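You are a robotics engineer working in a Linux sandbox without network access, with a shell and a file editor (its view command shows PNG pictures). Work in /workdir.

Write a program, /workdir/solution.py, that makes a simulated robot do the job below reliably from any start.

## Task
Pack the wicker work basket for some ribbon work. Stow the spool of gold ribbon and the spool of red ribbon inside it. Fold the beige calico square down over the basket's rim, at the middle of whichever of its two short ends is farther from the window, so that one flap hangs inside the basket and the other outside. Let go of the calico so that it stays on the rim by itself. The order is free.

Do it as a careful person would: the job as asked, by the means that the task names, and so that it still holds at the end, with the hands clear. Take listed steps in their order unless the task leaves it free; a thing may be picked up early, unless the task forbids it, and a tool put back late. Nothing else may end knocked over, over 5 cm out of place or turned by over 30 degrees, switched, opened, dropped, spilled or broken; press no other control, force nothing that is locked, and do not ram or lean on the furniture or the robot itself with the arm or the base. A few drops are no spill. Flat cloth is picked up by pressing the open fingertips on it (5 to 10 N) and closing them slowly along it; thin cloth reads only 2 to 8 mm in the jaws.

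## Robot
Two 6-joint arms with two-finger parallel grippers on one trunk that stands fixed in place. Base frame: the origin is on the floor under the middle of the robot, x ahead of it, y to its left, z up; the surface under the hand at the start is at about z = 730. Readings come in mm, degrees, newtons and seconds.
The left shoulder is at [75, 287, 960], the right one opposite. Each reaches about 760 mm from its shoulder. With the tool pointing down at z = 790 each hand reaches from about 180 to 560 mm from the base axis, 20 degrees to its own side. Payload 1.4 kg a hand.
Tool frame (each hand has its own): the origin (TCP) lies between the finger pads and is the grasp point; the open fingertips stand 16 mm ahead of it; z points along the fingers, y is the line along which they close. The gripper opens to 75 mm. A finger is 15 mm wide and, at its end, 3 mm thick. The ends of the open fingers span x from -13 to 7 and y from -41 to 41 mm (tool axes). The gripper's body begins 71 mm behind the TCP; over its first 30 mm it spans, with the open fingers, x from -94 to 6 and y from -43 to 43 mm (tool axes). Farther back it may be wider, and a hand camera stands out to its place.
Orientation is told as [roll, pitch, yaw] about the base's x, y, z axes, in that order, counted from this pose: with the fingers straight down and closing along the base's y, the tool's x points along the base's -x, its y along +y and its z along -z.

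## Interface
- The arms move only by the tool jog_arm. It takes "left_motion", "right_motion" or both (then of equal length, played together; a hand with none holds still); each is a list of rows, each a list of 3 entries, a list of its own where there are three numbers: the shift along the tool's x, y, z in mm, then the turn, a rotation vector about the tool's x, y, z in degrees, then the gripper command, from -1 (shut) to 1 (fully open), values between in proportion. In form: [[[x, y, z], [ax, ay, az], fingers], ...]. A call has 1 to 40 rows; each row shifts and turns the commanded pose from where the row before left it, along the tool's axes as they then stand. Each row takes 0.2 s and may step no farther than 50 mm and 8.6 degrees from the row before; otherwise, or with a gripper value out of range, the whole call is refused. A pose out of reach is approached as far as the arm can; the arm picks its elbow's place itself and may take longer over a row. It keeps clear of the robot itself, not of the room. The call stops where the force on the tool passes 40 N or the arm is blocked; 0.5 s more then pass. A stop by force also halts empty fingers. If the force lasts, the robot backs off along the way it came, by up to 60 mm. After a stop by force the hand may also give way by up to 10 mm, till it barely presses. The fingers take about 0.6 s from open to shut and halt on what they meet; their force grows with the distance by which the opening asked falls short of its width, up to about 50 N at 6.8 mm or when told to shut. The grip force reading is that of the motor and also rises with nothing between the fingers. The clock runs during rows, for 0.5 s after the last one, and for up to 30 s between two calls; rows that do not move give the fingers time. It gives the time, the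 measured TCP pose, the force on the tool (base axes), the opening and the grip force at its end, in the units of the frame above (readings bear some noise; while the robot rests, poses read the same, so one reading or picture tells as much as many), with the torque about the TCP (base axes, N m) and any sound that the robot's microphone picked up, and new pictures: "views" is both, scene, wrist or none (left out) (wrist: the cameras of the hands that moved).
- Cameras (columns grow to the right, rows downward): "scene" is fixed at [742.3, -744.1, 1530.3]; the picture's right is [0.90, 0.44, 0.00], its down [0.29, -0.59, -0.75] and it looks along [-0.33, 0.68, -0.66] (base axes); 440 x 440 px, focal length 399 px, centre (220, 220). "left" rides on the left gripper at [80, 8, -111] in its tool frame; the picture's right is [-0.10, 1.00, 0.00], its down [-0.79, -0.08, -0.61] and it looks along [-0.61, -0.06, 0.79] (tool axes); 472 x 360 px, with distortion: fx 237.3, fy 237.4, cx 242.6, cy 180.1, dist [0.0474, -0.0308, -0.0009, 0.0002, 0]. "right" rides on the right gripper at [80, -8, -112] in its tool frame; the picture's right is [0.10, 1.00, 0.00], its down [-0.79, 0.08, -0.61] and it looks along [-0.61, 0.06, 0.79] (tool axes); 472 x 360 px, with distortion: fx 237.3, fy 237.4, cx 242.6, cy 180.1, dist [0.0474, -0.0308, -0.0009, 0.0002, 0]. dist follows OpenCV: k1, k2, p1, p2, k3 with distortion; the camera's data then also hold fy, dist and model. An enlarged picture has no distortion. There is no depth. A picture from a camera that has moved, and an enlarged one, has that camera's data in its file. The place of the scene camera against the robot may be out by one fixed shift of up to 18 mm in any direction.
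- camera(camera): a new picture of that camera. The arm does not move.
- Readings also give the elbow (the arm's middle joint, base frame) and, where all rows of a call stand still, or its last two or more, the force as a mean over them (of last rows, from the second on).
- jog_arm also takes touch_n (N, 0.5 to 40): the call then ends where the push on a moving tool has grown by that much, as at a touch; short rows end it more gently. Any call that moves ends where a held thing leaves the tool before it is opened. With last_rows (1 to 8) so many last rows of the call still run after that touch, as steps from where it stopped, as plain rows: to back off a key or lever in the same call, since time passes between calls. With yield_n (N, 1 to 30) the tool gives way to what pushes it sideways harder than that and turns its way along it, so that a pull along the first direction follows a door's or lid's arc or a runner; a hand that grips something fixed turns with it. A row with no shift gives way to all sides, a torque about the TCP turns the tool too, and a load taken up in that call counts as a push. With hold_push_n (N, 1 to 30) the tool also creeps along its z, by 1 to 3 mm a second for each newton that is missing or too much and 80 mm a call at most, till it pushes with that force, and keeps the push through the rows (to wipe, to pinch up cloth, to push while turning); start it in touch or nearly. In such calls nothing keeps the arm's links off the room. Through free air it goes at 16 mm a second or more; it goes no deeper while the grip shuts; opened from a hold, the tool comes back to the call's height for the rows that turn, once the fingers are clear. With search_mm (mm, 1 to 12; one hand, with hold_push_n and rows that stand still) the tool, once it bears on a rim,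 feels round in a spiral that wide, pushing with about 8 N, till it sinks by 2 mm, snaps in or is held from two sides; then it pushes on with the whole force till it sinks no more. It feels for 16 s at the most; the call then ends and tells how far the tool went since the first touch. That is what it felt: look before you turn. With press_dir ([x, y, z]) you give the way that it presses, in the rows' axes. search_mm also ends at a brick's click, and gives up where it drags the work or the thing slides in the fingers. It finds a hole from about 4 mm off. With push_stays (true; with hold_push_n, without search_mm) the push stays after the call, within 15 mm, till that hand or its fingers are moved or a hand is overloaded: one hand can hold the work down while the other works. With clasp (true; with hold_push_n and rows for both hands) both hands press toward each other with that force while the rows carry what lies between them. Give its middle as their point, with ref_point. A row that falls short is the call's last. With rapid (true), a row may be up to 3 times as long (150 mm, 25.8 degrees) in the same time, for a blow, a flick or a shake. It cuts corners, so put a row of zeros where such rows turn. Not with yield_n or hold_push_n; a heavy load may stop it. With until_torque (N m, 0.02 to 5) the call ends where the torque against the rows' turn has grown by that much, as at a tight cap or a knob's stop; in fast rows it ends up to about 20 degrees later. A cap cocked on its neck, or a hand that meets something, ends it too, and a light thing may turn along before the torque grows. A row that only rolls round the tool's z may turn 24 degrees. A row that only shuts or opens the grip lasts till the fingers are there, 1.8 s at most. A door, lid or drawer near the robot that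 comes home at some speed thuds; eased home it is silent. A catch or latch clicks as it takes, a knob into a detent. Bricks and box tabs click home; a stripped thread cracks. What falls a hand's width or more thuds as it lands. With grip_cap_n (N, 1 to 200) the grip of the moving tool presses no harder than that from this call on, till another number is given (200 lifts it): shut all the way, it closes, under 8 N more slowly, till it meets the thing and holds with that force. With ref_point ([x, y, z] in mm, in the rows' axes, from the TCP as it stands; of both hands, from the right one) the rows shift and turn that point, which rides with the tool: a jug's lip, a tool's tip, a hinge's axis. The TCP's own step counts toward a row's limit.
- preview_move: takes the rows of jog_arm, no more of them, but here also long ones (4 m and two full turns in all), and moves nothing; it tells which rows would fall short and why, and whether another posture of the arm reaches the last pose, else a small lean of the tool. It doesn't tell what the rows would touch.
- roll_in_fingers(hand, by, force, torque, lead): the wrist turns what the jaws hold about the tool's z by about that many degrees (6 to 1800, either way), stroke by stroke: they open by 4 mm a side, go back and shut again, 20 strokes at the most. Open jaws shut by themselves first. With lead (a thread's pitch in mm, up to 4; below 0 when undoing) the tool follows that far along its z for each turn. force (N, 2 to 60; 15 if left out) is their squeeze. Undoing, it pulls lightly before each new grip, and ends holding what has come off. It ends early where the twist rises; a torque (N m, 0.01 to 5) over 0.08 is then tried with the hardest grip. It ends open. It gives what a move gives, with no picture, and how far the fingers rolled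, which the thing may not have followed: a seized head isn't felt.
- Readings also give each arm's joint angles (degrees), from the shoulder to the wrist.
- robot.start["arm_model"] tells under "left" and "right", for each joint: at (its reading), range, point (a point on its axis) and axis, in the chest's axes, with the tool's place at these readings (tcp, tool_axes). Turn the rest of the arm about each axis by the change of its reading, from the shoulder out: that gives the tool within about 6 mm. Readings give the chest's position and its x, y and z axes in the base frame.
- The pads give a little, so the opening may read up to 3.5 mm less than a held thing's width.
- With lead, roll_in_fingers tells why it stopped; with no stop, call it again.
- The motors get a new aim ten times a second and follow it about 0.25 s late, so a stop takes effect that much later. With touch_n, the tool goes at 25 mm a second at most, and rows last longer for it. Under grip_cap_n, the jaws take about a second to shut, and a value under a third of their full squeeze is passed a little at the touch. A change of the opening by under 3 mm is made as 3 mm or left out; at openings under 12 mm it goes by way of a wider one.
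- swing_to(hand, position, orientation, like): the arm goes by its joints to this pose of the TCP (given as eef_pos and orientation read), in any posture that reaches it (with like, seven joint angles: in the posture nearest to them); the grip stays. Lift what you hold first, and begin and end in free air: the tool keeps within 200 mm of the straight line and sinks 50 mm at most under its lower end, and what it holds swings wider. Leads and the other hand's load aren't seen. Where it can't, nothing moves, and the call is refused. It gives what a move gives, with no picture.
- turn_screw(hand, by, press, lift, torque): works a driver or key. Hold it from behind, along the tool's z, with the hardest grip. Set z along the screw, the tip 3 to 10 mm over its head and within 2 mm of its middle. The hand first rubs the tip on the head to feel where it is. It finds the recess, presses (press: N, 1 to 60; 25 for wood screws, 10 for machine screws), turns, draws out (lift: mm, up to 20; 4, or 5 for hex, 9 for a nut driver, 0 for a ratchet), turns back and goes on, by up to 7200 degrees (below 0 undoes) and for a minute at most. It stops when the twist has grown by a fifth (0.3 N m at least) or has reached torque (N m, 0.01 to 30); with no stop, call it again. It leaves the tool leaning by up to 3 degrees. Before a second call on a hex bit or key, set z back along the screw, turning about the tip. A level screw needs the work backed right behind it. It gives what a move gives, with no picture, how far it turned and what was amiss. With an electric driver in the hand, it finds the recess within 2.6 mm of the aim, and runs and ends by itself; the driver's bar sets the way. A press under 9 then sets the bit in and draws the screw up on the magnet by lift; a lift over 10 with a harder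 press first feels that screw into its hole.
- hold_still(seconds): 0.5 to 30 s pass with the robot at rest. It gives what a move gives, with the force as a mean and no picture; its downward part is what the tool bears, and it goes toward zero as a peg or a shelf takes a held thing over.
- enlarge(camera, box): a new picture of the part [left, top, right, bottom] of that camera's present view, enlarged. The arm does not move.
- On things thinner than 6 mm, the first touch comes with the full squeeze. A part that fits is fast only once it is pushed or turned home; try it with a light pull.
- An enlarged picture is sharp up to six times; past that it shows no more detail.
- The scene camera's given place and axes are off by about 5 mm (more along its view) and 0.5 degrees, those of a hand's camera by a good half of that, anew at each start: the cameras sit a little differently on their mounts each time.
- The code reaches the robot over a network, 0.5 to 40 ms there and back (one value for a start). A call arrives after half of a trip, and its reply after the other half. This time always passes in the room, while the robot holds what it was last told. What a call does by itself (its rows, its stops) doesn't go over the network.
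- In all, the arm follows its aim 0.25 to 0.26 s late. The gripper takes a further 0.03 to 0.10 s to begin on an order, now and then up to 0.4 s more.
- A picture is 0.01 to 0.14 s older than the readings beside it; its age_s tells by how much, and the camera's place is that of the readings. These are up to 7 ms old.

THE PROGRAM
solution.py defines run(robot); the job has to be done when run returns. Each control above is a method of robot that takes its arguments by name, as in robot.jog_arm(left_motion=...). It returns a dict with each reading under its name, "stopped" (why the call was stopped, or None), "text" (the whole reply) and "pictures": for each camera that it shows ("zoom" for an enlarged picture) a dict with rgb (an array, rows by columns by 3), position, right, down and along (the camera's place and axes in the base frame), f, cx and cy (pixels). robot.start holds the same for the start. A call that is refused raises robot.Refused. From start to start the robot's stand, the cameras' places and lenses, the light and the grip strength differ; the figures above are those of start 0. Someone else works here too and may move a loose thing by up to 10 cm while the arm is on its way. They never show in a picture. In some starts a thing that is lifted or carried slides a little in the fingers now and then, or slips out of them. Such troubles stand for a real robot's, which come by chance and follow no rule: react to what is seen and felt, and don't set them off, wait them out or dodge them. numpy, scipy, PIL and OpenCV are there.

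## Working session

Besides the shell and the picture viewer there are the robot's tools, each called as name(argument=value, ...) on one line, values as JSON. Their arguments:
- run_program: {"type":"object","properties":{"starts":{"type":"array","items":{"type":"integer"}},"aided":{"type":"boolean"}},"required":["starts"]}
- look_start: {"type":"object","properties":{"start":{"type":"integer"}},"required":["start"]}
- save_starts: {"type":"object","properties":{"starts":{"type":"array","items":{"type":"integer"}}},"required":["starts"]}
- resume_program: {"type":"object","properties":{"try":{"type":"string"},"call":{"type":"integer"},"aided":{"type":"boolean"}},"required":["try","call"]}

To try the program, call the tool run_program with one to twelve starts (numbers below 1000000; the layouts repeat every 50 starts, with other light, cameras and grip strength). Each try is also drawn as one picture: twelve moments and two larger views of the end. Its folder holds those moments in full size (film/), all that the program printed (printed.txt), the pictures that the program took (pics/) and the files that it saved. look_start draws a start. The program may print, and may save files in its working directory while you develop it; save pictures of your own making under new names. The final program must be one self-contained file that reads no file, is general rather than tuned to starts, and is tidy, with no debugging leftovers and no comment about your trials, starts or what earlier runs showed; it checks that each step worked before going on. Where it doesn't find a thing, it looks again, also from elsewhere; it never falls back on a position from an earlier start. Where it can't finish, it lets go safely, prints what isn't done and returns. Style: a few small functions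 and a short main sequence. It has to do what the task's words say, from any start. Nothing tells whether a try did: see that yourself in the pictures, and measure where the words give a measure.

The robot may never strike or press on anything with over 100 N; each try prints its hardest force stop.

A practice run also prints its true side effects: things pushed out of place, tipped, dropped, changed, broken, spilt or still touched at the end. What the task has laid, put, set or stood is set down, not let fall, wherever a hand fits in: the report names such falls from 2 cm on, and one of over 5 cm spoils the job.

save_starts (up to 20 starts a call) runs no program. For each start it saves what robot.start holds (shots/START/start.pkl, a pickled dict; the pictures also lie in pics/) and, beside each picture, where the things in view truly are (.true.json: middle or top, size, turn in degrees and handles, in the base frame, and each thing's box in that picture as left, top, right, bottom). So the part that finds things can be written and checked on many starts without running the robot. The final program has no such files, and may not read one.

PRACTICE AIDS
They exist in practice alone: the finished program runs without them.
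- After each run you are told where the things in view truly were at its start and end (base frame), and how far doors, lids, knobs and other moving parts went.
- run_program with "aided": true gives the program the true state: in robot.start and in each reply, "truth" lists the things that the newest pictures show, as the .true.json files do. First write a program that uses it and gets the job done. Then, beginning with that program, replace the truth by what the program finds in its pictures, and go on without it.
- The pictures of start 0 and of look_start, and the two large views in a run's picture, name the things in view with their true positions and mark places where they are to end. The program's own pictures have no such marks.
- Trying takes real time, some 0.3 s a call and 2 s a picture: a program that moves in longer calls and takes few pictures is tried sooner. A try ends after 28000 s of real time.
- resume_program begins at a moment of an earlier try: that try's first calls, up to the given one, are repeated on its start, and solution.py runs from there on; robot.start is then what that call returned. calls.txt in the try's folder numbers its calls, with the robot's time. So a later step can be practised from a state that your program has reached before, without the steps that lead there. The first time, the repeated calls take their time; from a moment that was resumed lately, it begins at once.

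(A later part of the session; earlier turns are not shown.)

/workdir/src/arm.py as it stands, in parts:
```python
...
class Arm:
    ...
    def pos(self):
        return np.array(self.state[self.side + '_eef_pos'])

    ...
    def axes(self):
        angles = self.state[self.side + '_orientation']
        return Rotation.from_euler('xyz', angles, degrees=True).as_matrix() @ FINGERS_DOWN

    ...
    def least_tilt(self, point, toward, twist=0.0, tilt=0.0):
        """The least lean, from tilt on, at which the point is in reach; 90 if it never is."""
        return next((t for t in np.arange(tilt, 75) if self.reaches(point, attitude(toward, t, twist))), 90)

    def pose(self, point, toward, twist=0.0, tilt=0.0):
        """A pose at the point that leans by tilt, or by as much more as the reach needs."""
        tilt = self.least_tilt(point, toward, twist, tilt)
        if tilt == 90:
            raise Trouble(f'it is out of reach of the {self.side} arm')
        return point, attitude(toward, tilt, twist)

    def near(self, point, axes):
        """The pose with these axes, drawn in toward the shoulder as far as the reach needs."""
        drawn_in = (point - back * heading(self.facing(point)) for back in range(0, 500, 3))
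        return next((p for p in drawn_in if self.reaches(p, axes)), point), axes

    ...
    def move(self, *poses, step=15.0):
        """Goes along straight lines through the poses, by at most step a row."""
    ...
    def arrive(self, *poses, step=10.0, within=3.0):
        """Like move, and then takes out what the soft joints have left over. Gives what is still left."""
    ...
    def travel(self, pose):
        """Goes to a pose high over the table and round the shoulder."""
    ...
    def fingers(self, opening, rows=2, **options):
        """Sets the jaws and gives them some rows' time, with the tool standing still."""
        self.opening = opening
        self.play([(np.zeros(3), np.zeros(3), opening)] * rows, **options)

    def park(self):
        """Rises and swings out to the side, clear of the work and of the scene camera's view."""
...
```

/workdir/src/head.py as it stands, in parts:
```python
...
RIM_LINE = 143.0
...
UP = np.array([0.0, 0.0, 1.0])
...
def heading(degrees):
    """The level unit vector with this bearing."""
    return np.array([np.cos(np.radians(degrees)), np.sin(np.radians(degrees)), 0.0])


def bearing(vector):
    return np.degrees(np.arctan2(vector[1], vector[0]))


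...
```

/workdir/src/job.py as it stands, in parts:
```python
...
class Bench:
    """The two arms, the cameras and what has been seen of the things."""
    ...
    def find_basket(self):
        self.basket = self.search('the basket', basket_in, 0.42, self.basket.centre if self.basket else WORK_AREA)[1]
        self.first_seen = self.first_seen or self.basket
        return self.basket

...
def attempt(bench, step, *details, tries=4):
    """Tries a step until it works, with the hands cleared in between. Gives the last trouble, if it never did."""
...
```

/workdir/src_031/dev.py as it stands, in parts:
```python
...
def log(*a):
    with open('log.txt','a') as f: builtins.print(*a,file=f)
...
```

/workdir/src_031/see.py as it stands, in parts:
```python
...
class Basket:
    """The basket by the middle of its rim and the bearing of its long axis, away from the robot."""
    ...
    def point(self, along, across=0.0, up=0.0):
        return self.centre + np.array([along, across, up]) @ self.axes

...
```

View /workdir/view/a.png

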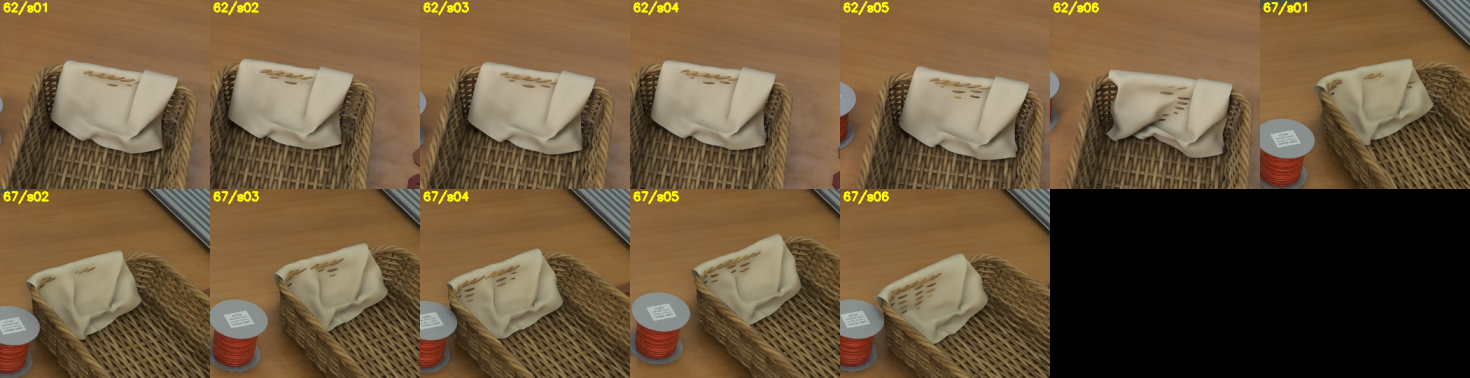

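```bash
cd /workdir; cat > src/exp_slip.py <<'EOF'

def state(bench,tag):
    arm=bench.left
    r=bench.robot.camera(camera='scene')
    t={o['name']:o for o in r['truth']}
    b=t['work basket'];y=np.radians(b['yaw']);c=t.get('calico square',{'centre':[np.nan]*3})['centre']
    rim=b['centre'][1]-143*np.sin(y)
    log('SLIP',tag,f"t {r['time']:.1f} hand {np.round(arm.pos)} {arm.state['left_orientation']} basket x {b['centre'][0]} z {b['centre'][2]} yaw {b['yaw']} rim-hand {rim-arm.pos[1]:.0f} cloth-hand {c[1]-arm.pos[1]:.0f} w {arm.width}")

def stroke(bench,dx,dy,lift,step,cap,depth=-12,aside=0):
    arm,basket=bench.left,bench.find_basket()
    log('SLIP ---',dx,dy,'lift',lift,'step',step,'cap',cap,depth,aside)
    start=basket.point(-RIM_LINE-6,aside,depth)+bench.left_error
    end=start+[dx,dy,0]
    tilt=max(arm.least_tilt(p+(lift+6)*UP,basket.yaw,-90) for p in (start,end))
    grip=arm.pose(start,basket.yaw,-90,tilt);ax=grip[1]
    arm.opening=64
    arm.travel(arm.near(start+130*UP,ax))
    arm.arrive(arm.near(start+55*UP,ax),step=15,within=5)
    arm.arrive(grip);state(bench,'open')
    arm.fingers(0,3,grip_cap_n=cap);state(bench,'shut')
    if WAIT: arm.fingers(0,15);state(bench,'wait')
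    for part in PARTS:
        arm.move((start+part*(end-start)+lift*UP,ax),step=step);state(bench,f'{part}')
    arm.move((arm.pos + 12 * heading(bearing(start - end))-lift*UP, arm.axes))
    arm.fingers(64);state(bench,'released')
    arm.move((arm.pos-70*arm.axes[:,2],arm.axes));arm.park()
def run(robot):
    bench = Bench(robot)
    attempt(bench, survey)
    bench.window=0
    attempt(bench, hang_calico, tries=3)
    for v in VARIANTS:
        attempt(bench,stroke,*v,tries=1)
WAIT=True;PARTS=(0.02,0.33,0.67,1)
VARIANTS=[(-190,20,6,9,20),(190,-20,6,9,20),(-190,20,0,9,20),(190,-20,0,9,20)]
EOF
python3 mk.py src/head.py src/arm.py src/see.py src/job.py src/exp_slip.py src/dev.py
```

```text
(no output)
```

run_program(starts=[63,67], aided=true)

```text
start 63: the program crashed; ended at 72 s after 61 calls; force stops 0; side effects: none; picture: runs/039_start63/film.png
truly, at the start (base frame, mm): ribbon spool middle [556.0, -143.0, 765.0], turned 32.0 degrees; work basket middle [655.0, 110.0, 775.0], turned 0.0 degrees; ribbon spool middle [590.0, -35.0, 765.0], turned -90.0 degrees; calico square middle [360.0, 151.0, 731.0], its own corners [[254.0, 251.0, 731.0], [256.0, 57.0, 732.0], [453.0, 58.0, 733.0], [451.0, 251.0, 732.0]], 100% lying open; woven pouch middle [343.0, -397.0, 747.0]; dotted lining middle [315.0, -528.0, 733.0], its own corners [[217.0, -462.0, 733.0], [318.0, -640.0, 734.0], [403.0, -571.0, 736.0], [323.0, -439.0, 746.0]], 100% lying open; gold strap end middle [320.0, -288.0, 732.0]; gold strap middle [434.0, -302.0, 760.0]; woven pouch middle [415.0, -276.0, 748.0]; flowered ribbon end middle [501.0, -468.0, 734.0]; flowered ribbon middle [564.0, -483.0, 734.0]; leather tag middle [555.0, 294.0, 731.0], turned -82.0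 degrees; leather tag middle [607.0, 290.0, 731.0], turned -91.0 degrees; gold ribbon middle [477.0, -158.0, 731.0]
truly, at the end (base frame, mm): ribbon spool middle [556.0, -143.0, 765.0], turned 32.0 degrees; work basket middle [655.0, 110.0, 775.0], turned 0.0 degrees; ribbon spool middle [590.0, -35.0, 765.0], turned -90.0 degrees; calico square middle [510.0, 113.0, 782.0], its own corners [[461.0, 168.0, 731.0], [472.0, 81.0, 732.0], [523.0, 47.0, 767.0], [545.0, 189.0, 749.0]], 27% lying open; leather tag middle [555.0, 294.0, 731.0], turned -82.0 degrees; leather tag middle [607.0, 290.0, 731.0], turned -91.0 degrees; crochet hook middle [510.0, -116.0, 732.0], turned -90.0 degrees; leather tag middle [649.0, 286.0, 731.0], turned -100.0 degrees; yarn strand middle [706.0, -40.0, 731.0]; gold ribbon middle [477.0, -158.0, 731.0]; mustard-yellow yarn hank middle [720.0, -52.0, 737.0], turned -90.0 degrees; dotted lining middle [315.0, -528.0, 733.0], its own corners [[217.0, -462.0, 733.0], [318.0, -640.0, 734.0], [403.0, -571.0, 736.0], [323.0, -439.0, 746.0]], 100% lying open; rust-red yarn hank middle [695.0, -100.0, 739.0]; weaving comb middle [626.0, -148.0, 732.0], turned -90.0 degrees; flecked grey yarn hank middle [740.0, -70.0, 743.0], turned -90.0 degrees; woven pouch middle [343.0, -397.0, 747.0]
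truly, parts that move: iron heat dial turns from 0 (shut) to 270 (open) degrees: 0 at the start, 0 to 0 on the way, 0 at the end
Traceback (most recent call last):
  File "solution.py", line 1105, in run
    try: _run(spy)
         ~~~~^^^^^
  File "solution.py", line 1048, in run
    attempt(bench,stroke,*v,tries=1)
    ~~~~~~~^^^^^^^^^^^^^^^^^^^^^^^^^
  File "solution.py", line 986, in attempt
    return step(bench, *details)
  File "solution.py", line 1034, in stroke
    arm.arrive(grip);state(bench,'open')
                     ~~~~~^^^^^^^^^^^^^^
  File "solution.py", line 1022, in state
    log('SLIP',tag,f"t {r['time']:.1f} hand {np.round(arm.pos)} {arm.state['left_orientation']} basket x {b['centre'][0]} z {b['centre'][2]} yaw {b['yaw']} rim-hand {rim-arm.pos[1]:.0f} cloth-hand {c[1]-arm.pos[1]:.0f} w {arm.width}")
                        ~^^^^^^^^
KeyError: 'time'

start 67: the program crashed; ended at 75 s after 65 calls; force stops 0; side effects: none; picture: runs/039_start67/film.png
truly, at the start (base frame, mm): ribbon spool middle [556.0, -93.0, 765.0], turned 32.0 degrees; work basket middle [655.0, 160.0, 775.0], turned 0.0 degrees; ribbon spool middle [590.0, 15.0, 765.0], turned -90.0 degrees; calico square middle [360.0, 201.0, 731.0], its own corners [[254.0, 301.0, 731.0], [256.0, 107.0, 732.0], [453.0, 108.0, 733.0], [451.0, 301.0, 732.0]], 100% lying open; dotted lining middle [315.0, -478.0, 733.0], its own corners [[217.0, -412.0, 733.0], [318.0, -590.0, 734.0], [403.0, -521.0, 736.0], [323.0, -389.0, 746.0]], 100% lying open; woven pouch middle [343.0, -347.0, 747.0]; gold strap end middle [320.0, -238.0, 732.0]; gold strap middle [434.0, -252.0, 760.0]; flowered ribbon end middle [501.0, -417.0, 734.0]; woven pouch middle [415.0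, -226.0, 748.0]; flowered ribbon middle [564.0, -433.0, 734.0]; leather tag middle [555.0, 344.0, 731.0], turned -82.0 degrees; crochet hook middle [510.0, -66.0, 732.0], turned -90.0 degrees; gold ribbon middle [477.0, -108.0, 731.0]
truly, at the end (base frame, mm): ribbon spool middle [556.0, -93.0, 765.0], turned 32.0 degrees; work basket middle [655.0, 160.0, 775.0], turned 0.0 degrees; ribbon spool middle [590.0, 15.0, 765.0], turned -90.0 degrees; calico square middle [520.0, 146.0, 786.0], its own corners [[492.0, 174.0, 733.0], [492.0, 93.0, 731.0], [554.0, 82.0, 742.0], [524.0, 184.0, 760.0]], 28% lying open; leather tag middle [555.0, 344.0, 731.0], turned -82.0 degrees; leather tag middle [607.0, 340.0, 731.0], turned -91.0 degrees; crochet hook middle [510.0, -66.0, 732.0], turned -90.0 degrees; leather tag middle [649.0, 336.0, 731.0], turned -100.0 degrees; yarn strand middle [706.0, 10.0, 731.0]; mustard-yellow yarn hank middle [720.0, -1.0, 737.0], turned -90.0 degrees; gold ribbon middle [477.0, -108.0, 731.0]; rust-red yarn hank middle [695.0, -50.0, 739.0]; weaving comb middle [626.0, -98.0, 732.0], turned -90.0 degrees; flecked grey yarn hank middle [740.0, -20.0, 743.0], turned -90.0 degrees; dotted lining middle [315.0, -478.0, 733.0], its own corners [[217.0, -412.0, 733.0], [318.0, -590.0, 734.0], [403.0, -521.0, 736.0], [323.0, -389.0, 746.0]], 100% lying open; beige-yarn braiding disc middle [767.0, -31.0, 759.0], turned -90.0 degrees
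Traceback (most recent call last):
  File "solution.py", line 1105, in run
    try: _run(spy)
         ~~~~^^^^^
  File "solution.py", line 1048, in run
    attempt(bench,stroke,*v,tries=1)
    ~~~~~~~^^^^^^^^^^^^^^^^^^^^^^^^^
  File "solution.py", line 986, in attempt
    return step(bench, *details)
  File "solution.py", line 1034, in stroke
    arm.arrive(grip);state(bench,'open')
                     ~~~~~^^^^^^^^^^^^^^
  File "solution.py", line 1022, in state
    log('SLIP',tag,f"t {r['time']:.1f} hand {np.round(arm.pos)} {arm.state['left_orientation']} basket x {b['centre'][0]} z {b['centre'][2]} yaw {b['yaw']} rim-hand {rim-arm.pos[1]:.0f} cloth-hand {c[1]-arm.pos[1]:.0f} w {arm.width}")
                        ~^^^^^^^^
KeyError: 'time'
```

```bash
cd /workdir; grep -h 'SLIP\|TROUBLE' runs/039_*/log.txt | cut -c6-
```

```text
--- -190 20 lift 6 step 9 cap 20 -12 0
og('SLIP',tag,f"t {r['time']:.1f} hand {np.round(arm.pos)} {arm.state['left_orientation']} basket x {b['centre'][0]} z {b['centre'][2]} yaw {b['yaw']} rim-hand {rim-arm.pos[1]:.0f} cloth-hand {c[1]-arm.pos[1]:.0f} w {arm.width}")
--- -190 20 lift 6 step 9 cap 20 -12 0
og('SLIP',tag,f"t {r['time']:.1f} hand {np.round(arm.pos)} {arm.state['left_orientation']} basket x {b['centre'][0]} z {b['centre'][2]} yaw {b['yaw']} rim-hand {rim-arm.pos[1]:.0f} cloth-hand {c[1]-arm.pos[1]:.0f} w {arm.width}")
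```

```bash
cd /workdir; sed -i "s/r\['time'\]/arm.state['time']/" src/exp_slip.py; python3 mk.py src/head.py src/arm.py src/see.py src/job.py src/exp_slip.py src/dev.py
```

```text
(no output)
```

run_program(starts=[63,67], aided=true)

```text
start 63: the program ran to its end; ended at 199 s after 155 calls; force stops 0; side effects: none; picture: runs/040_start63/film.png
truly, at the start (base frame, mm): ribbon spool middle [556.0, -143.0, 765.0], turned 32.0 degrees; work basket middle [655.0, 110.0, 775.0], turned 0.0 degrees; ribbon spool middle [590.0, -35.0, 765.0], turned -90.0 degrees; calico square middle [360.0, 151.0, 731.0], its own corners [[254.0, 251.0, 731.0], [256.0, 57.0, 732.0], [453.0, 58.0, 733.0], [451.0, 251.0, 732.0]], 100% lying open; woven pouch middle [343.0, -397.0, 747.0]; dotted lining middle [315.0, -528.0, 733.0], its own corners [[217.0, -462.0, 733.0], [318.0, -640.0, 734.0], [403.0, -571.0, 736.0], [323.0, -439.0, 746.0]], 100% lying open; gold strap end middle [320.0, -288.0, 732.0]; gold strap middle [434.0, -302.0, 760.0]; woven pouch middle [415.0, -276.0, 748.0]; flowered ribbon end middle [501.0, -468.0, 734.0]; flowered ribbon middle [564.0, -483.0, 734.0]; leather tag middle [555.0, 294.0, 731.0], turned -82.0 degrees; leather tag middle [607.0, 290.0, 731.0], turned -91.0 degrees; gold ribbon middle [477.0, -158.0, 731.0]
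truly, at the end (base frame, mm): ribbon spool middle [556.0, -143.0, 765.0], turned 32.0 degrees; work basket middle [612.0, 130.0, 775.0], turned 4.0 degrees; ribbon spool middle [590.0, -35.0, 765.0], turned -90.0 degrees; calico square middle [471.0, 110.0, 781.0], its own corners [[464.0, 165.0, 730.0], [428.0, 52.0, 733.0], [486.0, 59.0, 763.0], [482.0, 181.0, 738.0]], 24% lying open; dotted lining middle [315.0, -528.0, 733.0], its own corners [[217.0, -462.0, 733.0], [318.0, -640.0, 734.0], [403.0, -571.0, 736.0], [323.0, -439.0, 746.0]], 100% lying open; pressing board middle [375.0, 540.0, 741.0], turned -90.0 degrees; woven pouch middle [343.0, -397.0, 747.0]; gold strap end middle [320.0, -288.0, 732.0]; sponge middle [-110.0, 740.0, 816.0]; flowered ribbon end middle [501.0, -468.0, 734.0]; gold strap middle [434.0, -302.0, 760.0]; woven pouch middle [415.0, -276.0, 748.0]; iron heat dial middle [400.0, 890.0, 817.0], turned to 0.0 degrees (shut 0.0, open 270.0)
truly, parts that move: iron heat dial turns from 0 (shut) to 270 (open) degrees: 0 at the start, 0 to 0 on the way, 0 at the end

start 67: the program ran to its end; ended at 190 s after 151 calls; force stops 0; side effects: none; picture: runs/040_start67/film.png
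truly, at the start (base frame, mm): ribbon spool middle [556.0, -93.0, 765.0], turned 32.0 degrees; work basket middle [655.0, 160.0, 775.0], turned 0.0 degrees; ribbon spool middle [590.0, 15.0, 765.0], turned -90.0 degrees; calico square middle [360.0, 201.0, 731.0], its own corners [[254.0, 301.0, 731.0], [256.0, 107.0, 732.0], [453.0, 108.0, 733.0], [451.0, 301.0, 732.0]], 100% lying open; dotted lining middle [315.0, -478.0, 733.0], its own corners [[217.0, -412.0, 733.0], [318.0, -590.0, 734.0], [403.0, -521.0, 736.0], [323.0, -389.0, 746.0]], 100% lying open; woven pouch middle [343.0, -347.0, 747.0]; gold strap end middle [320.0, -238.0, 732.0]; gold strap middle [434.0, -252.0, 760.0]; flowered ribbon end middle [501.0, -417.0, 734.0]; woven pouch middle [415.0, -226.0, 748.0]; flowered ribbon middle [564.0, -433.0, 734.0]; leather tag middle [555.0, 344.0, 731.0], turned -82.0 degrees; crochet hook middle [510.0, -66.0, 732.0], turned -90.0 degrees; gold ribbon middle [477.0, -108.0, 731.0]
truly, at the end (base frame, mm): ribbon spool middle [556.0, -93.0, 765.0], turned 32.0 degrees; work basket middle [660.0, 202.0, 775.0], turned 11.0 degrees; ribbon spool middle [590.0, 15.0, 765.0], turned -90.0 degrees; calico square middle [532.0, 153.0, 785.0], its own corners [[514.0, 178.0, 736.0], [524.0, 95.0, 735.0], [572.0, 110.0, 743.0], [531.0, 236.0, 752.0]], 25% lying open; dotted lining middle [315.0, -478.0, 733.0], its own corners [[217.0, -412.0, 733.0], [318.0, -590.0, 734.0], [403.0, -521.0, 736.0], [323.0, -389.0, 746.0]], 100% lying open; pressing board middle [375.0, 590.0, 741.0], turned -90.0 degrees; woven pouch middle [343.0, -347.0, 747.0]; sponge middle [-110.0, 790.0, 816.0]; flowered ribbon end middle [501.0, -417.0, 734.0]; gold strap end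 middle [320.0, -238.0, 732.0]
```

```bash
cd /workdir; grep -h 'SLIP\|TROUBLE' runs/040_*/log.txt | cut -c6-
```

```text
--- -190 20 lift 6 step 9 cap 20 -12 0
open t 82.6 hand [496. 107. 803.] [0.7, 0.2, -89.1] basket x 655.0 z 775.0 yaw 0.0 rim-hand 3 cloth-hand 9 w 64.1
shut t 86.4 hand [502. 105. 805.] [2.3, 0.0, -89.1] basket x 646.0 z 776.0 yaw 2.0 rim-hand 2 cloth-hand 9 w 12.3
wait t 90.0 hand [502. 105. 806.] [2.5, 0.0, -89.1] basket x 647.0 z 777.0 yaw 2.0 rim-hand 2 cloth-hand 9 w 12.0
0.02 t 91.5 hand [502. 105. 814.] [3.2, -0.4, -89.0] basket x 646.0 z 780.0 yaw 2.0 rim-hand 2 cloth-hand 9 w 10.6
0.33 t 93.6 hand [441. 112. 821.] [2.4, -0.2, -89.1] basket x 588.0 z 781.0 yaw 1.0 rim-hand 9 cloth-hand 11 w 10.9
0.67 t 96.0 hand [365. 120. 819.] [0.2, 0.6, -88.8] basket x 514.0 z 777.0 yaw 2.0 rim-hand 13 cloth-hand 10 w 11.5
1 t 98.0 hand [303. 124. 818.] [0.3, 0.3, -89.0] basket x 454.0 z 775.0 yaw 2.0 rim-hand 16 cloth-hand 10 w 11.2
released t 100.1 hand [299. 124. 812.] [-2.8, 0.0, -88.4] basket x 454.0 z 775.0 yaw 2.0 rim-hand 16 cloth-hand 11 w 64.1
--- 190 -20 lift 6 step 9 cap 20 -12 0
open t 113.3 hand [297. 145. 808.] [-0.1, -0.1, -89.8] basket x 454.0 z 775.0 yaw 2.0 rim-hand -5 cloth-hand -10 w 64.1
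shut t 117.1 hand [299. 146. 807.] [1.0, 0.5, -89.9] basket x 448.0 z 775.0 yaw 2.0 rim-hand -6 cloth-hand -11 w 12.3
wait t 120.7 hand [299. 146. 807.] [1.1, 0.5, -89.9] basket x 448.0 z 775.0 yaw 2.0 rim-hand -6 cloth-hand -11 w 12.3
0.02 t 121.9 hand [301. 146. 812.] [0.2, 0.6, -89.5] basket x 449.0 z 778.0 yaw 2.0 rim-hand -7 cloth-hand -12 w 12.0
0.33 t 123.9 hand [359. 140. 815.] [0.4, 0.0, -89.3] basket x 505.0 z 780.0 yaw 2.0 rim-hand -7 cloth-hand -12 w 11.8
0.67 t 126.1 hand [425. 130. 814.] [0.2, -0.2, -89.3] basket x 570.0 z 780.0 yaw 2.0 rim-hand -7 cloth-hand -13 w 11.8
1 t 128.3 hand [489. 123. 814.] [-0.2, -0.1, -89.8] basket x 633.0 z 780.0 yaw 2.0 rim-hand -9 cloth-hand -14 w 12.3
released t 130.4 hand [474. 126. 803.] [-1.7, -0.1, -90.3] basket x 632.0 z 775.0 yaw 2.0 rim-hand -11 cloth-hand -15 w 63.6
--- -190 20 lift 0 step 9 cap 20 -12 0
open t 145.8 hand [473. 110. 806.] [-0.4, 0.3, -86.9] basket x 632.0 z 775.0 yaw 2.0 rim-hand 5 cloth-hand 1 w 63.6
shut t 149.8 hand [478. 108. 808.] [1.0, 0.1, -87.2] basket x 624.0 z 775.0 yaw 3.0 rim-hand 5 cloth-hand 0 w 12.9
wait t 153.4 hand [479. 108. 808.] [1.2, 0.0, -87.1] basket x 625.0 z 775.0 yaw 3.0 rim-hand 4 cloth-hand 0 w 12.9
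0.02 t 154.7 hand [478. 107. 808.] [1.5, -0.2, -87.1] basket x 625.0 z 775.0 yaw 3.0 rim-hand 4 cloth-hand 1 w 12.6
0.33 t 156.8 hand [419. 116. 810.] [1.6, 0.0, -87.3] basket x 568.0 z 775.0 yaw 3.0 rim-hand 9 cloth-hand 1 w 12.0
0.67 t 159.2 hand [346. 122. 812.] [-0.4, 0.7, -86.4] basket x 495.0 z 775.0 yaw 4.0 rim-hand 14 cloth-hand 2 w 12.6
1 t 161.2 hand [283. 130. 814.] [-0.2, 0.0, -86.8] basket x 434.0 z 775.0 yaw 3.0 rim-hand 17 cloth-hand 2 w 12.3
released t 163.3 hand [278. 130. 813.] [-3.5, -0.6, -86.4] basket x 434.0 z 775.0 yaw 3.0 rim-hand 17 cloth-hand 3 w 64.1
--- 190 -20 lift 0 step 9 cap 20 -12 0
open t 176.3 hand [279. 149. 809.] [0.2, -0.2, -87.2] basket x 434.0 z 775.0 yaw 3.0 rim-hand -2 cloth-hand -16 w 64.1
shut t 180.1 hand [282. 149. 808.] [1.0, 0.2, -87.3] basket x 431.0 z 775.0 yaw 3.0 rim-hand -3 cloth-hand -15 w 12.6
wait t 183.7 hand [282. 150. 808.] [1.1, 0.2, -87.3] basket x 431.0 z 775.0 yaw 3.0 rim-hand -3 cloth-hand -16 w 12.6
0.02 t 184.4 hand [282. 149. 808.] [0.7, 0.3, -87.0] basket x 432.0 z 775.0 yaw 3.0 rim-hand -3 cloth-hand -16 w 12.6
0.33 t 186.4 hand [338. 142. 806.] [-0.2, 0.4, -86.3] basket x 486.0 z 776.0 yaw 5.0 rim-hand -5 cloth-hand -17 w 12.9
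0.67 t 188.6 hand [405. 134. 807.] [0.1, 0.2, -86.3] basket x 551.0 z 777.0 yaw 5.0 rim-hand -7 cloth-hand -18 w 12.6
1 t 190.7 hand [468. 127. 808.] [0.2, -0.2, -86.9] basket x 614.0 z 777.0 yaw 4.0 rim-hand -8 cloth-hand -18 w 12.6
released t 192.8 hand [454. 129. 802.] [-1.4, -0.5, -87.3] basket x 612.0 z 775.0 yaw 4.0 rim-hand -9 cloth-hand -19 w 64.1
--- -190 20 lift 6 step 9 cap 20 -12 0
open t 71.4 hand [516. 152. 810.] [-0.4, 0.2, -89.6] basket x 655.0 z 775.0 yaw 0.0 rim-hand 8 cloth-hand -1 w 63.4
shut t 76.0 hand [524. 150. 808.] [1.4, 0.1, -90.4] basket x 665.0 z 775.0 yaw 2.0 rim-hand 8 cloth-hand -1 w 11.6
wait t 79.5 hand [524. 150. 808.] [1.6, 0.1, -90.4] basket x 666.0 z 775.0 yaw 2.0 rim-hand 9 cloth-hand -0 w 11.6
0.02 t 80.6 hand [521. 151. 810.] [1.9, -0.2, -90.1] basket x 664.0 z 776.0 yaw 2.0 rim-hand 9 cloth-hand -1 w 11.2
0.33 t 82.8 hand [455. 164. 819.] [0.1, 0.3, -89.7] basket x 598.0 z 778.0 yaw 2.0 rim-hand 17 cloth-hand 1 w 11.6
0.67 t 85.0 hand [387. 166. 817.] [-0.4, 0.3, -89.2] basket x 532.0 z 775.0 yaw 3.0 rim-hand 22 cloth-hand 3 w 11.6
1 t 87.0 hand [324. 170. 818.] [-0.1, 0.1, -89.4] basket x 470.0 z 775.0 yaw 3.0 rim-hand 24 cloth-hand 3 w 11.6
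released t 89.1 hand [322. 171. 812.] [-2.6, -0.1, -88.9] basket x 470.0 z 775.0 yaw 3.0 rim-hand 24 cloth-hand 4 w 63.7
--- 190 -20 lift 6 step 9 cap 20 -12 0
open t 102.3 hand [327. 190. 807.] [0.0, 0.2, -87.0] basket x 470.0 z 775.0 yaw 3.0 rim-hand 4 cloth-hand -16 w 63.4
shut t 106.9 hand [329. 190. 806.] [1.0, 0.7, -87.4] basket x 472.0 z 775.0 yaw 4.0 rim-hand 3 cloth-hand -16 w 13.2
wait t 110.5 hand [329. 190. 806.] [1.0, 0.7, -87.3] basket x 473.0 z 775.0 yaw 4.0 rim-hand 3 cloth-hand -16 w 13.2
0.02 t 111.8 hand [332. 190. 812.] [0.4, 0.7, -86.9] basket x 474.0 z 778.0 yaw 4.0 rim-hand 2 cloth-hand -17 w 12.5
0.33 t 114.3 hand [388. 187. 817.] [0.1, 0.1, -85.8] basket x 528.0 z 781.0 yaw 6.0 rim-hand 1 cloth-hand -17 w 12.2
0.67 t 116.5 hand [457. 176. 815.] [0.4, -0.1, -85.8] basket x 598.0 z 781.0 yaw 7.0 rim-hand -1 cloth-hand -18 w 12.2
1 t 118.5 hand [517. 168. 814.] [0.4, -0.1, -86.8] basket x 658.0 z 780.0 yaw 6.0 rim-hand -2 cloth-hand -18 w 12.2
released t 120.9 hand [503. 170. 802.] [-1.2, -0.3, -87.5] basket x 656.0 z 775.0 yaw 5.0 rim-hand 0 cloth-hand -18 w 64.0
--- -190 20 lift 0 step 9 cap 20 -12 0
open t 135.4 hand [518. 160. 806.] [-0.1, 0.0, -83.6] basket x 656.0 z 775.0 yaw 5.0 rim-hand 10 cloth-hand -8 w 63.0
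shut t 140.0 hand [523. 160. 802.] [1.2, 0.4, -84.2] basket x 662.0 z 775.0 yaw 8.0 rim-hand 7 cloth-hand -9 w 12.5
wait t 143.6 hand [523. 160. 802.] [1.3, 0.4, -84.2] basket x 662.0 z 775.0 yaw 8.0 rim-hand 7 cloth-hand -9 w 12.5
0.02 t 144.5 hand [522. 161. 804.] [1.2, -0.1, -84.1] basket x 662.0 z 776.0 yaw 8.0 rim-hand 7 cloth-hand -9 w 12.5
0.33 t 146.7 hand [457. 170. 813.] [0.2, 0.3, -83.8] basket x 597.0 z 778.0 yaw 8.0 rim-hand 16 cloth-hand -5 w 12.2
0.67 t 148.9 hand [390. 173. 813.] [0.1, 0.0, -83.5] basket x 531.0 z 776.0 yaw 8.0 rim-hand 22 cloth-hand -5 w 12.5
1 t 151.1 hand [330. 177. 814.] [0.4, -0.3, -83.6] basket x 472.0 z 775.0 yaw 8.0 rim-hand 24 cloth-hand -5 w 12.2
released t 153.0 hand [324. 177. 812.] [-2.8, -0.3, -82.8] basket x 472.0 z 775.0 yaw 8.0 rim-hand 24 cloth-hand -3 w 64.0
--- 190 -20 lift 0 step 9 cap 20 -12 0
open t 166.2 hand [331. 196. 808.] [-0.1, -0.1, -82.0] basket x 472.0 z 775.0 yaw 8.0 rim-hand 5 cloth-hand -22 w 63.0
shut t 170.8 hand [332. 197. 806.] [0.6, 0.6, -82.2] basket x 474.0 z 775.0 yaw 9.0 rim-hand 2 cloth-hand -23 w 13.5
wait t 174.4 hand [333. 197. 806.] [0.6, 0.6, -82.2] basket x 474.0 z 775.0 yaw 9.0 rim-hand 2 cloth-hand -23 w 13.5
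0.02 t 175.7 hand [334. 197. 808.] [0.3, 0.4, -81.7] basket x 475.0 z 776.0 yaw 9.0 rim-hand 2 cloth-hand -24 w 13.2
0.33 t 177.7 hand [392. 192. 809.] [0.6, 0.3, -80.5] basket x 531.0 z 778.0 yaw 11.0 rim-hand 2 cloth-hand -23 w 12.9
0.67 t 179.8 hand [460. 182. 809.] [0.5, 0.1, -81.2] basket x 599.0 z 779.0 yaw 12.0 rim-hand -2 cloth-hand -24 w 12.9
1 t 181.8 hand [523. 175. 807.] [0.3, -0.1, -81.3] basket x 662.0 z 778.0 yaw 11.0 rim-hand -3 cloth-hand -24 w 12.9
released t 183.9 hand [506. 175. 800.] [-2.0, -0.6, -82.4] basket x 660.0 z 775.0 yaw 11.0 rim-hand -0 cloth-hand -22 w 64.4
```

```bash
cd /workdir; cat > src/exp_side.py <<'EOF'

def state(bench,tag):
    arm=bench.left
    r=bench.robot.camera(camera='scene')
    t={o['name']:o for o in r['truth']}
    b=t['work basket'];y=np.radians(b['yaw']);c=np.array(t.get('calico square',{'centre':[np.nan]*3})['centre'])-b['centre']
    log('SLIP',tag,f"t {arm.state['time']:.1f} hand {np.round(arm.pos)} {arm.state['left_orientation']} basket {b['centre']} yaw {b['yaw']} bal {c[0]*np.cos(y)+c[1]*np.sin(y)+143:.0f} side {-c[0]*np.sin(y)+c[1]*np.cos(y):.0f} w {arm.width}")

def stroke(bench,dx,dy,lift,step,cap,along):
    arm,basket=bench.left,bench.find_basket()
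    bench.home=bench.home or basket
    goal=Basket(bench.home.point(dx,dy),bench.home.yaw)
    log('SLIP ---',dx,dy,'lift',lift,'step',step,'cap',cap,along,'seen',np.round(basket.centre),round(basket.yaw,1),'goal',np.round(goal.centre))
    start,end=(b.point(along,96,-12)+bench.left_error for b in (basket,goal))
    tilt=max(arm.least_tilt(p+(lift+6)*UP,b.yaw,0) for p,b in ((start,basket),(end,goal)))
    grip=arm.pose(start,basket.yaw,0,tilt);ax=grip[1];release=arm.pose(end,goal.yaw,0,tilt)
    arm.opening=44
    arm.travel(arm.near(start+130*UP,ax))
    arm.arrive(arm.near(start+55*UP,ax),step=15,within=5)
    arm.arrive(grip);state(bench,'open')
    arm.fingers(0,3,grip_cap_n=cap);state(bench,'shut')
    arm.arrive((start + lift * UP, grip[1]), (end + lift * UP, release[1]), release, step=step, within=7);state(bench,'there')
    arm.move((arm.pos + 12 * heading(bearing(start - end)), arm.axes))
    arm.fingers(44);state(bench,'released')
    arm.move((arm.pos-70*arm.axes[:,2],arm.axes));arm.park()
def run(robot):
    bench = Bench(robot)
    attempt(bench, survey)
    bench.window=0
    attempt(bench, hang_calico, tries=3)
    d=450-bench.basket.centre[0]
    for v in [(d,20,6,9,40,-85),(0,0,6,9,40,-85),(d,20,0,9,40,-85),(0,0,0,9,40,-85)]:
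        attempt(bench,stroke,*v,tries=1)
EOF
python3 mk.py src/head.py src/arm.py src/see.py src/job.py src/exp_side.py src/dev.py
```

```text
(no output)
```

run_program(starts=[60,62,67], aided=true)

```text
start 60: the program ran to its end; ended at 174 s after 128 calls; force stops 0; side effects: none; picture: runs/041_start60/film.png
truly, at the start (base frame, mm): ribbon spool middle [606.0, -143.0, 765.0], turned 32.0 degrees; work basket middle [705.0, 110.0, 775.0], turned 0.0 degrees; ribbon spool middle [640.0, -35.0, 765.0], turned -90.0 degrees; calico square middle [410.0, 151.0, 731.0], its own corners [[304.0, 251.0, 731.0], [306.0, 57.0, 732.0], [503.0, 58.0, 733.0], [501.0, 251.0, 732.0]], 100% lying open; woven pouch middle [393.0, -397.0, 747.0]; dotted lining middle [365.0, -528.0, 733.0], its own corners [[267.0, -462.0, 733.0], [368.0, -640.0, 734.0], [453.0, -571.0, 736.0], [373.0, -439.0, 746.0]], 100% lying open; gold strap end middle [370.0, -288.0, 732.0]; gold strap middle [484.0, -302.0, 760.0]; woven pouch middle [465.0, -276.0, 748.0]; flowered ribbon end middle [551.0, -468.0, 734.0]; leather tag middle [605.0, 294.0, 731.0], turned -82.0 degrees; flowered ribbon middle [614.0, -483.0, 734.0]
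truly, at the end (base frame, mm): ribbon spool middle [606.0, -143.0, 765.0], turned 32.0 degrees; work basket middle [693.0, 122.0, 775.0], turned -3.0 degrees; ribbon spool middle [640.0, -35.0, 765.0], turned -90.0 degrees; calico square middle [534.0, 105.0, 776.0], its own corners [[523.0, 215.0, 731.0], [510.0, 58.0, 731.0], [540.0, 124.0, 815.0], [567.0, 161.0, 755.0]], 33% lying open; dotted lining middle [365.0, -528.0, 733.0], its own corners [[267.0, -462.0, 733.0], [368.0, -640.0, 734.0], [453.0, -571.0, 736.0], [373.0, -439.0, 746.0]], 100% lying open; pressing board middle [425.0, 540.0, 741.0], turned -90.0 degrees; woven pouch middle [393.0, -397.0, 747.0]; gold strap end middle [370.0, -288.0, 732.0]
truly, parts that move: eyelet press ram slides from 0 (shut) to 22 (open) mm: -0 at the start, -0 to -0 on the way, -0 at the end; eyelet press lever turns from 0 (shut) to 40 (open) degrees: -0 at the start, -0 to -0 on the way, -0 at the end

start 62: the program ran to its end; ended at 182 s after 134 calls; force stops 0; side effects: none; picture: runs/041_start62/film.png
truly, at the start (base frame, mm): ribbon spool middle [606.0, -193.0, 765.0], turned 32.0 degrees; work basket middle [705.0, 60.0, 775.0], turned 0.0 degrees; ribbon spool middle [640.0, -85.0, 765.0], turned -90.0 degrees; calico square middle [410.0, 101.0, 731.0], its own corners [[304.0, 201.0, 731.0], [306.0, 7.0, 732.0], [503.0, 8.0, 733.0], [501.0, 201.0, 732.0]], 100% lying open; woven pouch middle [393.0, -447.0, 747.0]; dotted lining middle [365.0, -578.0, 733.0], its own corners [[267.0, -512.0, 733.0], [368.0, -690.0, 734.0], [453.0, -621.0, 736.0], [373.0, -489.0, 746.0]], 100% lying open; gold strap end middle [370.0, -338.0, 732.0]; gold strap middle [484.0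, -352.0, 760.0]; woven pouch middle [465.0, -326.0, 748.0]; flowered ribbon end middle [551.0, -517.0, 734.0]
truly, at the end (base frame, mm): ribbon spool middle [606.0, -193.0, 765.0], turned 32.0 degrees; work basket middle [698.0, 75.0, 775.0], turned -4.0 degrees; ribbon spool middle [640.0, -85.0, 765.0], turned -90.0 degrees; calico square middle [563.0, 86.0, 780.0], its own corners [[558.0, 124.0, 731.0], [551.0, 7.0, 731.0], [598.0, 10.0, 739.0], [574.0, 132.0, 739.0]], 27% lying open; dotted lining middle [365.0, -578.0, 733.0], its own corners [[267.0, -512.0, 733.0], [368.0, -690.0, 734.0], [453.0, -621.0, 736.0], [373.0, -489.0, 746.0]], 100% lying open; woven pouch middle [393.0, -447.0, 747.0]; pressing board middle [425.0, 490.0, 741.0], turned -90.0 degrees; gold strap end middle [370.0, -338.0, 732.0]; gold strap middle [484.0, -352.0, 760.0]; woven pouch middle [465.0, -326.0, 748.0]
truly, parts that move: eyelet press ram slides from 0 (shut) to 22 (open) mm: -0 at the start, -0 to -0 on the way, -0 at the end; eyelet press lever turns from 0 (shut) to 40 (open) degrees: -0 at the start, -0 to -0 on the way, -0 at the end

start 67: the program ran to its end; ended at 167 s after 127 calls; force stops 0; side effects: none; picture: runs/041_start67/film.png
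truly, at the start (base frame, mm): ribbon spool middle [556.0, -93.0, 765.0], turned 32.0 degrees; work basket middle [655.0, 160.0, 775.0], turned 0.0 degrees; ribbon spool middle [590.0, 15.0, 765.0], turned -90.0 degrees; calico square middle [360.0, 201.0, 731.0], its own corners [[254.0, 301.0, 731.0], [256.0, 107.0, 732.0], [453.0, 108.0, 733.0], [451.0, 301.0, 732.0]], 100% lying open; dotted lining middle [315.0, -478.0, 733.0], its own corners [[217.0, -412.0, 733.0], [318.0, -590.0, 734.0], [403.0, -521.0, 736.0], [323.0, -389.0, 746.0]], 100% lying open; woven pouch middle [343.0, -347.0, 747.0]; gold strap end middle [320.0, -238.0, 732.0]; gold strap middle [434.0, -252.0, 760.0]; flowered ribbon end middle [501.0, -417.0, 734.0]; woven pouch middle [415.0, -226.0, 748.0]; flowered ribbon middle [564.0, -433.0, 734.0]; leather tag middle [555.0, 344.0, 731.0], turned -82.0 degrees; crochet hook middle [510.0, -66.0, 732.0], turned -90.0 degrees; gold ribbon middle [477.0, -108.0, 731.0]
truly, at the end (base frame, mm): ribbon spool middle [556.0, -93.0, 765.0], turned 32.0 degrees; work basket middle [652.0, 159.0, 775.0], turned 1.0 degrees; ribbon spool middle [590.0, 14.0, 765.0], turned -91.0 degrees; calico square middle [517.0, 140.0, 781.0], its own corners [[508.0, 191.0, 731.0], [491.0, 61.0, 731.0], [563.0, 82.0, 748.0], [524.0, 192.0, 738.0]], 28% lying open; dotted lining middle [315.0, -478.0, 733.0], its own corners [[217.0, -412.0, 733.0], [318.0, -590.0, 734.0], [403.0, -521.0, 736.0], [323.0, -389.0, 746.0]], 100% lying open; pressing board middle [375.0, 590.0, 741.0], turned -90.0 degrees; woven pouch middle [343.0, -347.0, 747.0]; sponge middle [-110.0, 790.0, 816.0]; flowered ribbon end middle [501.0, -417.0, 734.0]; gold strap end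 middle [320.0, -238.0, 732.0]
truly, parts that move: eyelet press lever turns from 0 (shut) to 40 (open) degrees: -0 at the start, -0 to -0 on the way, -0 at the end
```

```bash
cd /workdir; grep -h 'SLIP\|TROUBLE' runs/041_*/log.txt | cut -c6-
```

```text
--- -257.3613541336488 20 lift 6 step 9 cap 40 -85 seen [706. 114. 820.] -0.9 goal [449. 138. 820.]
open t 71.3 hand [622. 211. 802.] [-0.2, -28.2, -0.6] basket [703.0, 110.0, 775.0] yaw 0.0 bal -3 side 22 w 44.2
shut t 73.5 hand [622. 203. 816.] [-3.4, -28.3, -0.1] basket [701.0, 115.0, 782.0] yaw -3.0 bal -4 side 16 w 8.3
there t 84.3 hand [376. 231. 814.] [-2.6, -30.7, 1.2] basket [473.0, 148.0, 787.0] yaw 1.0 bal -2 side 11 w 8.6
released t 86.3 hand [327. 267. 782.] [9.8, -17.3, -9.5] basket [443.0, 176.0, 775.0] yaw -1.0 bal -3 side 1 w 44.2
--- 0 0 lift 6 step 9 cap 40 -85 seen [424. 193. 820.] -0.8 goal [706. 114. 820.]
open t 99.1 hand [345. 290. 808.] [-0.3, -29.6, -0.7] basket [428.0, 181.0, 775.0] yaw 0.0 bal -9 side -2 w 44.2
shut t 101.1 hand [344. 282. 810.] [-3.8, -29.5, 0.5] basket [426.0, 187.0, 777.0] yaw -2.0 bal -9 side -4 w 9.9
there t 111.7 hand [628. 208. 812.] [-1.6, -29.5, -0.5] basket [702.0, 114.0, 779.0] yaw -4.0 bal -21 side -2 w 10.2
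released t 113.6 hand [612. 241. 782.] [9.6, -28.6, -0.1] basket [693.0, 136.0, 775.0] yaw -6.0 bal -16 side -8 w 44.5
--- -257.3613541336488 20 lift 0 step 9 cap 40 -85 seen [692. 145. 820.] -6.6 goal [449. 138. 820.]
open t 127.2 hand [621. 251. 808.] [0.2, -25.6, -6.5] basket [690.0, 139.0, 775.0] yaw -5.0 bal -15 side -5 w 44.2
shut t 129.4 hand [621. 243. 813.] [-4.0, -26.1, -5.5] basket [688.0, 145.0, 778.0] yaw -8.0 bal -14 side -11 w 8.6
there t 140.4 hand [372. 232. 812.] [-2.4, -27.1, 0.4] basket [465.0, 145.0, 783.0] yaw 0.0 bal -4 side -17 w 9.9
released t 142.4 hand [323. 277. 784.] [11.9, -13.0, -10.4] basket [432.0, 179.0, 775.0] yaw -4.0 bal -5 side -19 w 44.5
--- 0 0 lift 0 step 9 cap 40 -85 seen [419. 196. 820.] -3.6 goal [706. 114. 820.]
open t 154.5 hand [343. 296. 808.] [0.2, -28.0, -4.0] basket [422.0, 183.0, 775.0] yaw -3.0 bal -5 side -19 w 44.5
shut t 156.7 hand [342. 290. 808.] [-2.4, -28.2, -3.0] basket [421.0, 190.0, 776.0] yaw -5.0 bal -7 side -24 w 10.9
there t 165.2 hand [625. 204. 817.] [-2.7, -28.0, -1.9] basket [698.0, 111.0, 781.0] yaw -5.0 bal -18 side -24 w 8.6
released t 167.2 hand [618. 224. 799.] [4.2, -28.8, -0.3] basket [696.0, 119.0, 775.0] yaw -3.0 bal -16 side -24 w 43.8
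--- -258.47162640608417 20 lift 6 step 9 cap 40 -85 seen [709.  61. 820.] 1.2 goal [450.  76. 820.]
open t 76.2 hand [628. 156. 803.] [0.4, -32.2, 0.8] basket [705.0, 60.0, 775.0] yaw 0.0 bal 8 side 2 w 43.9
shut t 78.6 hand [630. 148. 813.] [-2.9, -32.6, 2.0] basket [706.0, 58.0, 780.0] yaw -1.0 bal 8 side -0 w 8.4
there t 89.2 hand [376. 166. 813.] [-1.9, -34.4, 2.6] basket [463.0, 83.0, 782.0] yaw 4.0 bal 8 side -1 w 8.4
released t 91.2 hand [352. 189. 791.] [7.4, -26.0, -6.6] basket [460.0, 88.0, 775.0] yaw 0.0 bal 9 side -1 w 43.7
--- 0 0 lift 6 step 9 cap 40 -85 seen [448.  93. 820.] 1.7 goal [709.  61. 820.]
open t 104.2 hand [370. 186. 807.] [0.0, -32.9, 1.6] basket [449.0, 94.0, 775.0] yaw 1.0 bal 9 side 0 w 44.2
shut t 106.3 hand [373. 179. 810.] [-3.2, -33.5, 3.6] basket [452.0, 89.0, 777.0] yaw 1.0 bal 8 side 1 w 9.6
there t 116.9 hand [633. 150. 809.] [-1.7, -33.5, 1.4] basket [706.0, 52.0, 777.0] yaw -2.0 bal 9 side 0 w 9.8
released t 119.3 hand [623. 175. 795.] [6.1, -33.4, 1.2] basket [701.0, 65.0, 775.0] yaw -3.0 bal 8 side 2 w 44.4
--- -258.47162640608417 20 lift 0 step 9 cap 40 -85 seen [698.  76. 820.] -2.5 goal [450.  76. 820.]
open t 133.8 hand [622. 177. 794.] [0.2, -29.0, -2.5] basket [694.0, 74.0, 775.0] yaw -4.0 bal 8 side 1 w 44.2
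shut t 136.6 hand [626. 168. 807.] [-3.0, -30.0, -1.7] basket [695.0, 74.0, 780.0] yaw -4.0 bal 9 side 2 w 8.2
there t 145.5 hand [376. 167. 812.] [-1.5, -31.0, 2.3] basket [457.0, 82.0, 784.0] yaw 3.0 bal 7 side -2 w 7.9
released t 147.8 hand [365. 186. 800.] [5.6, -25.9, -3.9] basket [461.0, 83.0, 775.0] yaw 0.0 bal 6 side -3 w 44.2
--- 0 0 lift 0 step 9 cap 40 -85 seen [459.  84. 820.] 1.1 goal [709.  61. 820.]
open t 160.6 hand [380. 179. 809.] [0.1, -33.1, 1.1] basket [460.0, 85.0, 775.0] yaw 0.0 bal 7 side -3 w 44.2
shut t 163.0 hand [381. 170. 811.] [-3.5, -33.3, 3.1] basket [463.0, 80.0, 777.0] yaw 0.0 bal 7 side -2 w 9.1
there t 173.2 hand [634. 149. 811.] [-2.0, -33.7, 1.5] basket [710.0, 51.0, 777.0] yaw -2.0 bal 7 side -2 w 9.6
released t 175.6 hand [622. 181. 797.] [6.9, -33.3, 1.5] basket [702.0, 69.0, 775.0] yaw -4.0 bal 8 side 1 w 44.4
--- -199.90322709346242 20 lift 6 step 9 cap 40 -85 seen [650. 154. 820.] 0.7 goal [450. 172. 820.]
open t 69.7 hand [579. 249. 810.] [0.1, -16.8, 0.6] basket [655.0, 160.0, 775.0] yaw 0.0 bal 7 side -7 w 43.9
shut t 72.0 hand [582. 245. 814.] [-2.3, -17.4, 1.3] basket [656.0, 153.0, 777.0] yaw 1.0 bal 7 side -6 w 9.6
there t 81.1 hand [383. 264. 810.] [-0.9, -18.6, 1.4] basket [465.0, 174.0, 776.0] yaw 3.0 bal 8 side -13 w 10.6
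released t 83.5 hand [361. 284. 798.] [6.0, -11.1, -4.2] basket [460.0, 180.0, 775.0] yaw 1.0 bal 9 side -13 w 44.6
--- 0 0 lift 6 step 9 cap 40 -85 seen [450. 177. 820.] 0.4 goal [650. 154. 820.]
open t 95.3 hand [379. 273. 807.] [0.1, -17.3, 0.5] basket [458.0, 182.0, 775.0] yaw 1.0 bal 8 side -13 w 45.5
shut t 97.7 hand [378. 270. 807.] [-1.5, -16.9, 1.2] basket [459.0, 179.0, 775.0] yaw 1.0 bal 8 side -13 w 10.9
there t 106.4 hand [577. 245. 811.] [-1.9, -16.7, 0.4] basket [653.0, 147.0, 778.0] yaw 0.0 bal 7 side -10 w 9.6
released t 108.8 hand [573. 264. 800.] [4.1, -18.4, 1.5] basket [651.0, 155.0, 775.0] yaw 0.0 bal 7 side -13 w 43.9
--- -199.90322709346242 20 lift 0 step 9 cap 40 -85 seen [644. 151. 820.] 0.9 goal [450. 172. 820.]
open t 121.8 hand [572. 246. 806.] [0.1, -15.3, 0.8] basket [649.0, 157.0, 775.0] yaw 0.0 bal 8 side -13 w 44.2
shut t 124.4 hand [572. 242. 810.] [-3.0, -15.0, 1.5] basket [651.0, 151.0, 777.0] yaw 2.0 bal 7 side -11 w 9.6
there t 134.0 hand [382. 267. 809.] [-0.3, -16.3, 0.9] basket [467.0, 176.0, 778.0] yaw 3.0 bal 8 side -17 w 10.6
released t 136.4 hand [354. 294. 792.] [8.4, -7.2, -4.1] basket [455.0, 191.0, 775.0] yaw 1.0 bal 10 side -17 w 43.9
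--- 0 0 lift 0 step 9 cap 40 -85 seen [445. 189. 820.] 0.4 goal [650. 154. 820.]
open t 148.2 hand [373. 284. 808.] [0.3, -16.0, 0.4] basket [453.0, 193.0, 775.0] yaw 1.0 bal 9 side -17 w 43.9
shut t 150.6 hand [372. 280. 808.] [-2.1, -16.1, 0.8] basket [455.0, 189.0, 776.0] yaw 1.0 bal 8 side -18 w 10.2
there t 158.8 hand [577. 246. 810.] [-1.2, -15.9, 0.8] basket [655.0, 149.0, 777.0] yaw 0.0 bal 8 side -17 w 10.2
released t 161.2 hand [574. 266. 800.] [5.2, -17.9, 2.2] basket [653.0, 157.0, 775.0] yaw 0.0 bal 8 side -18 w 44.2
```

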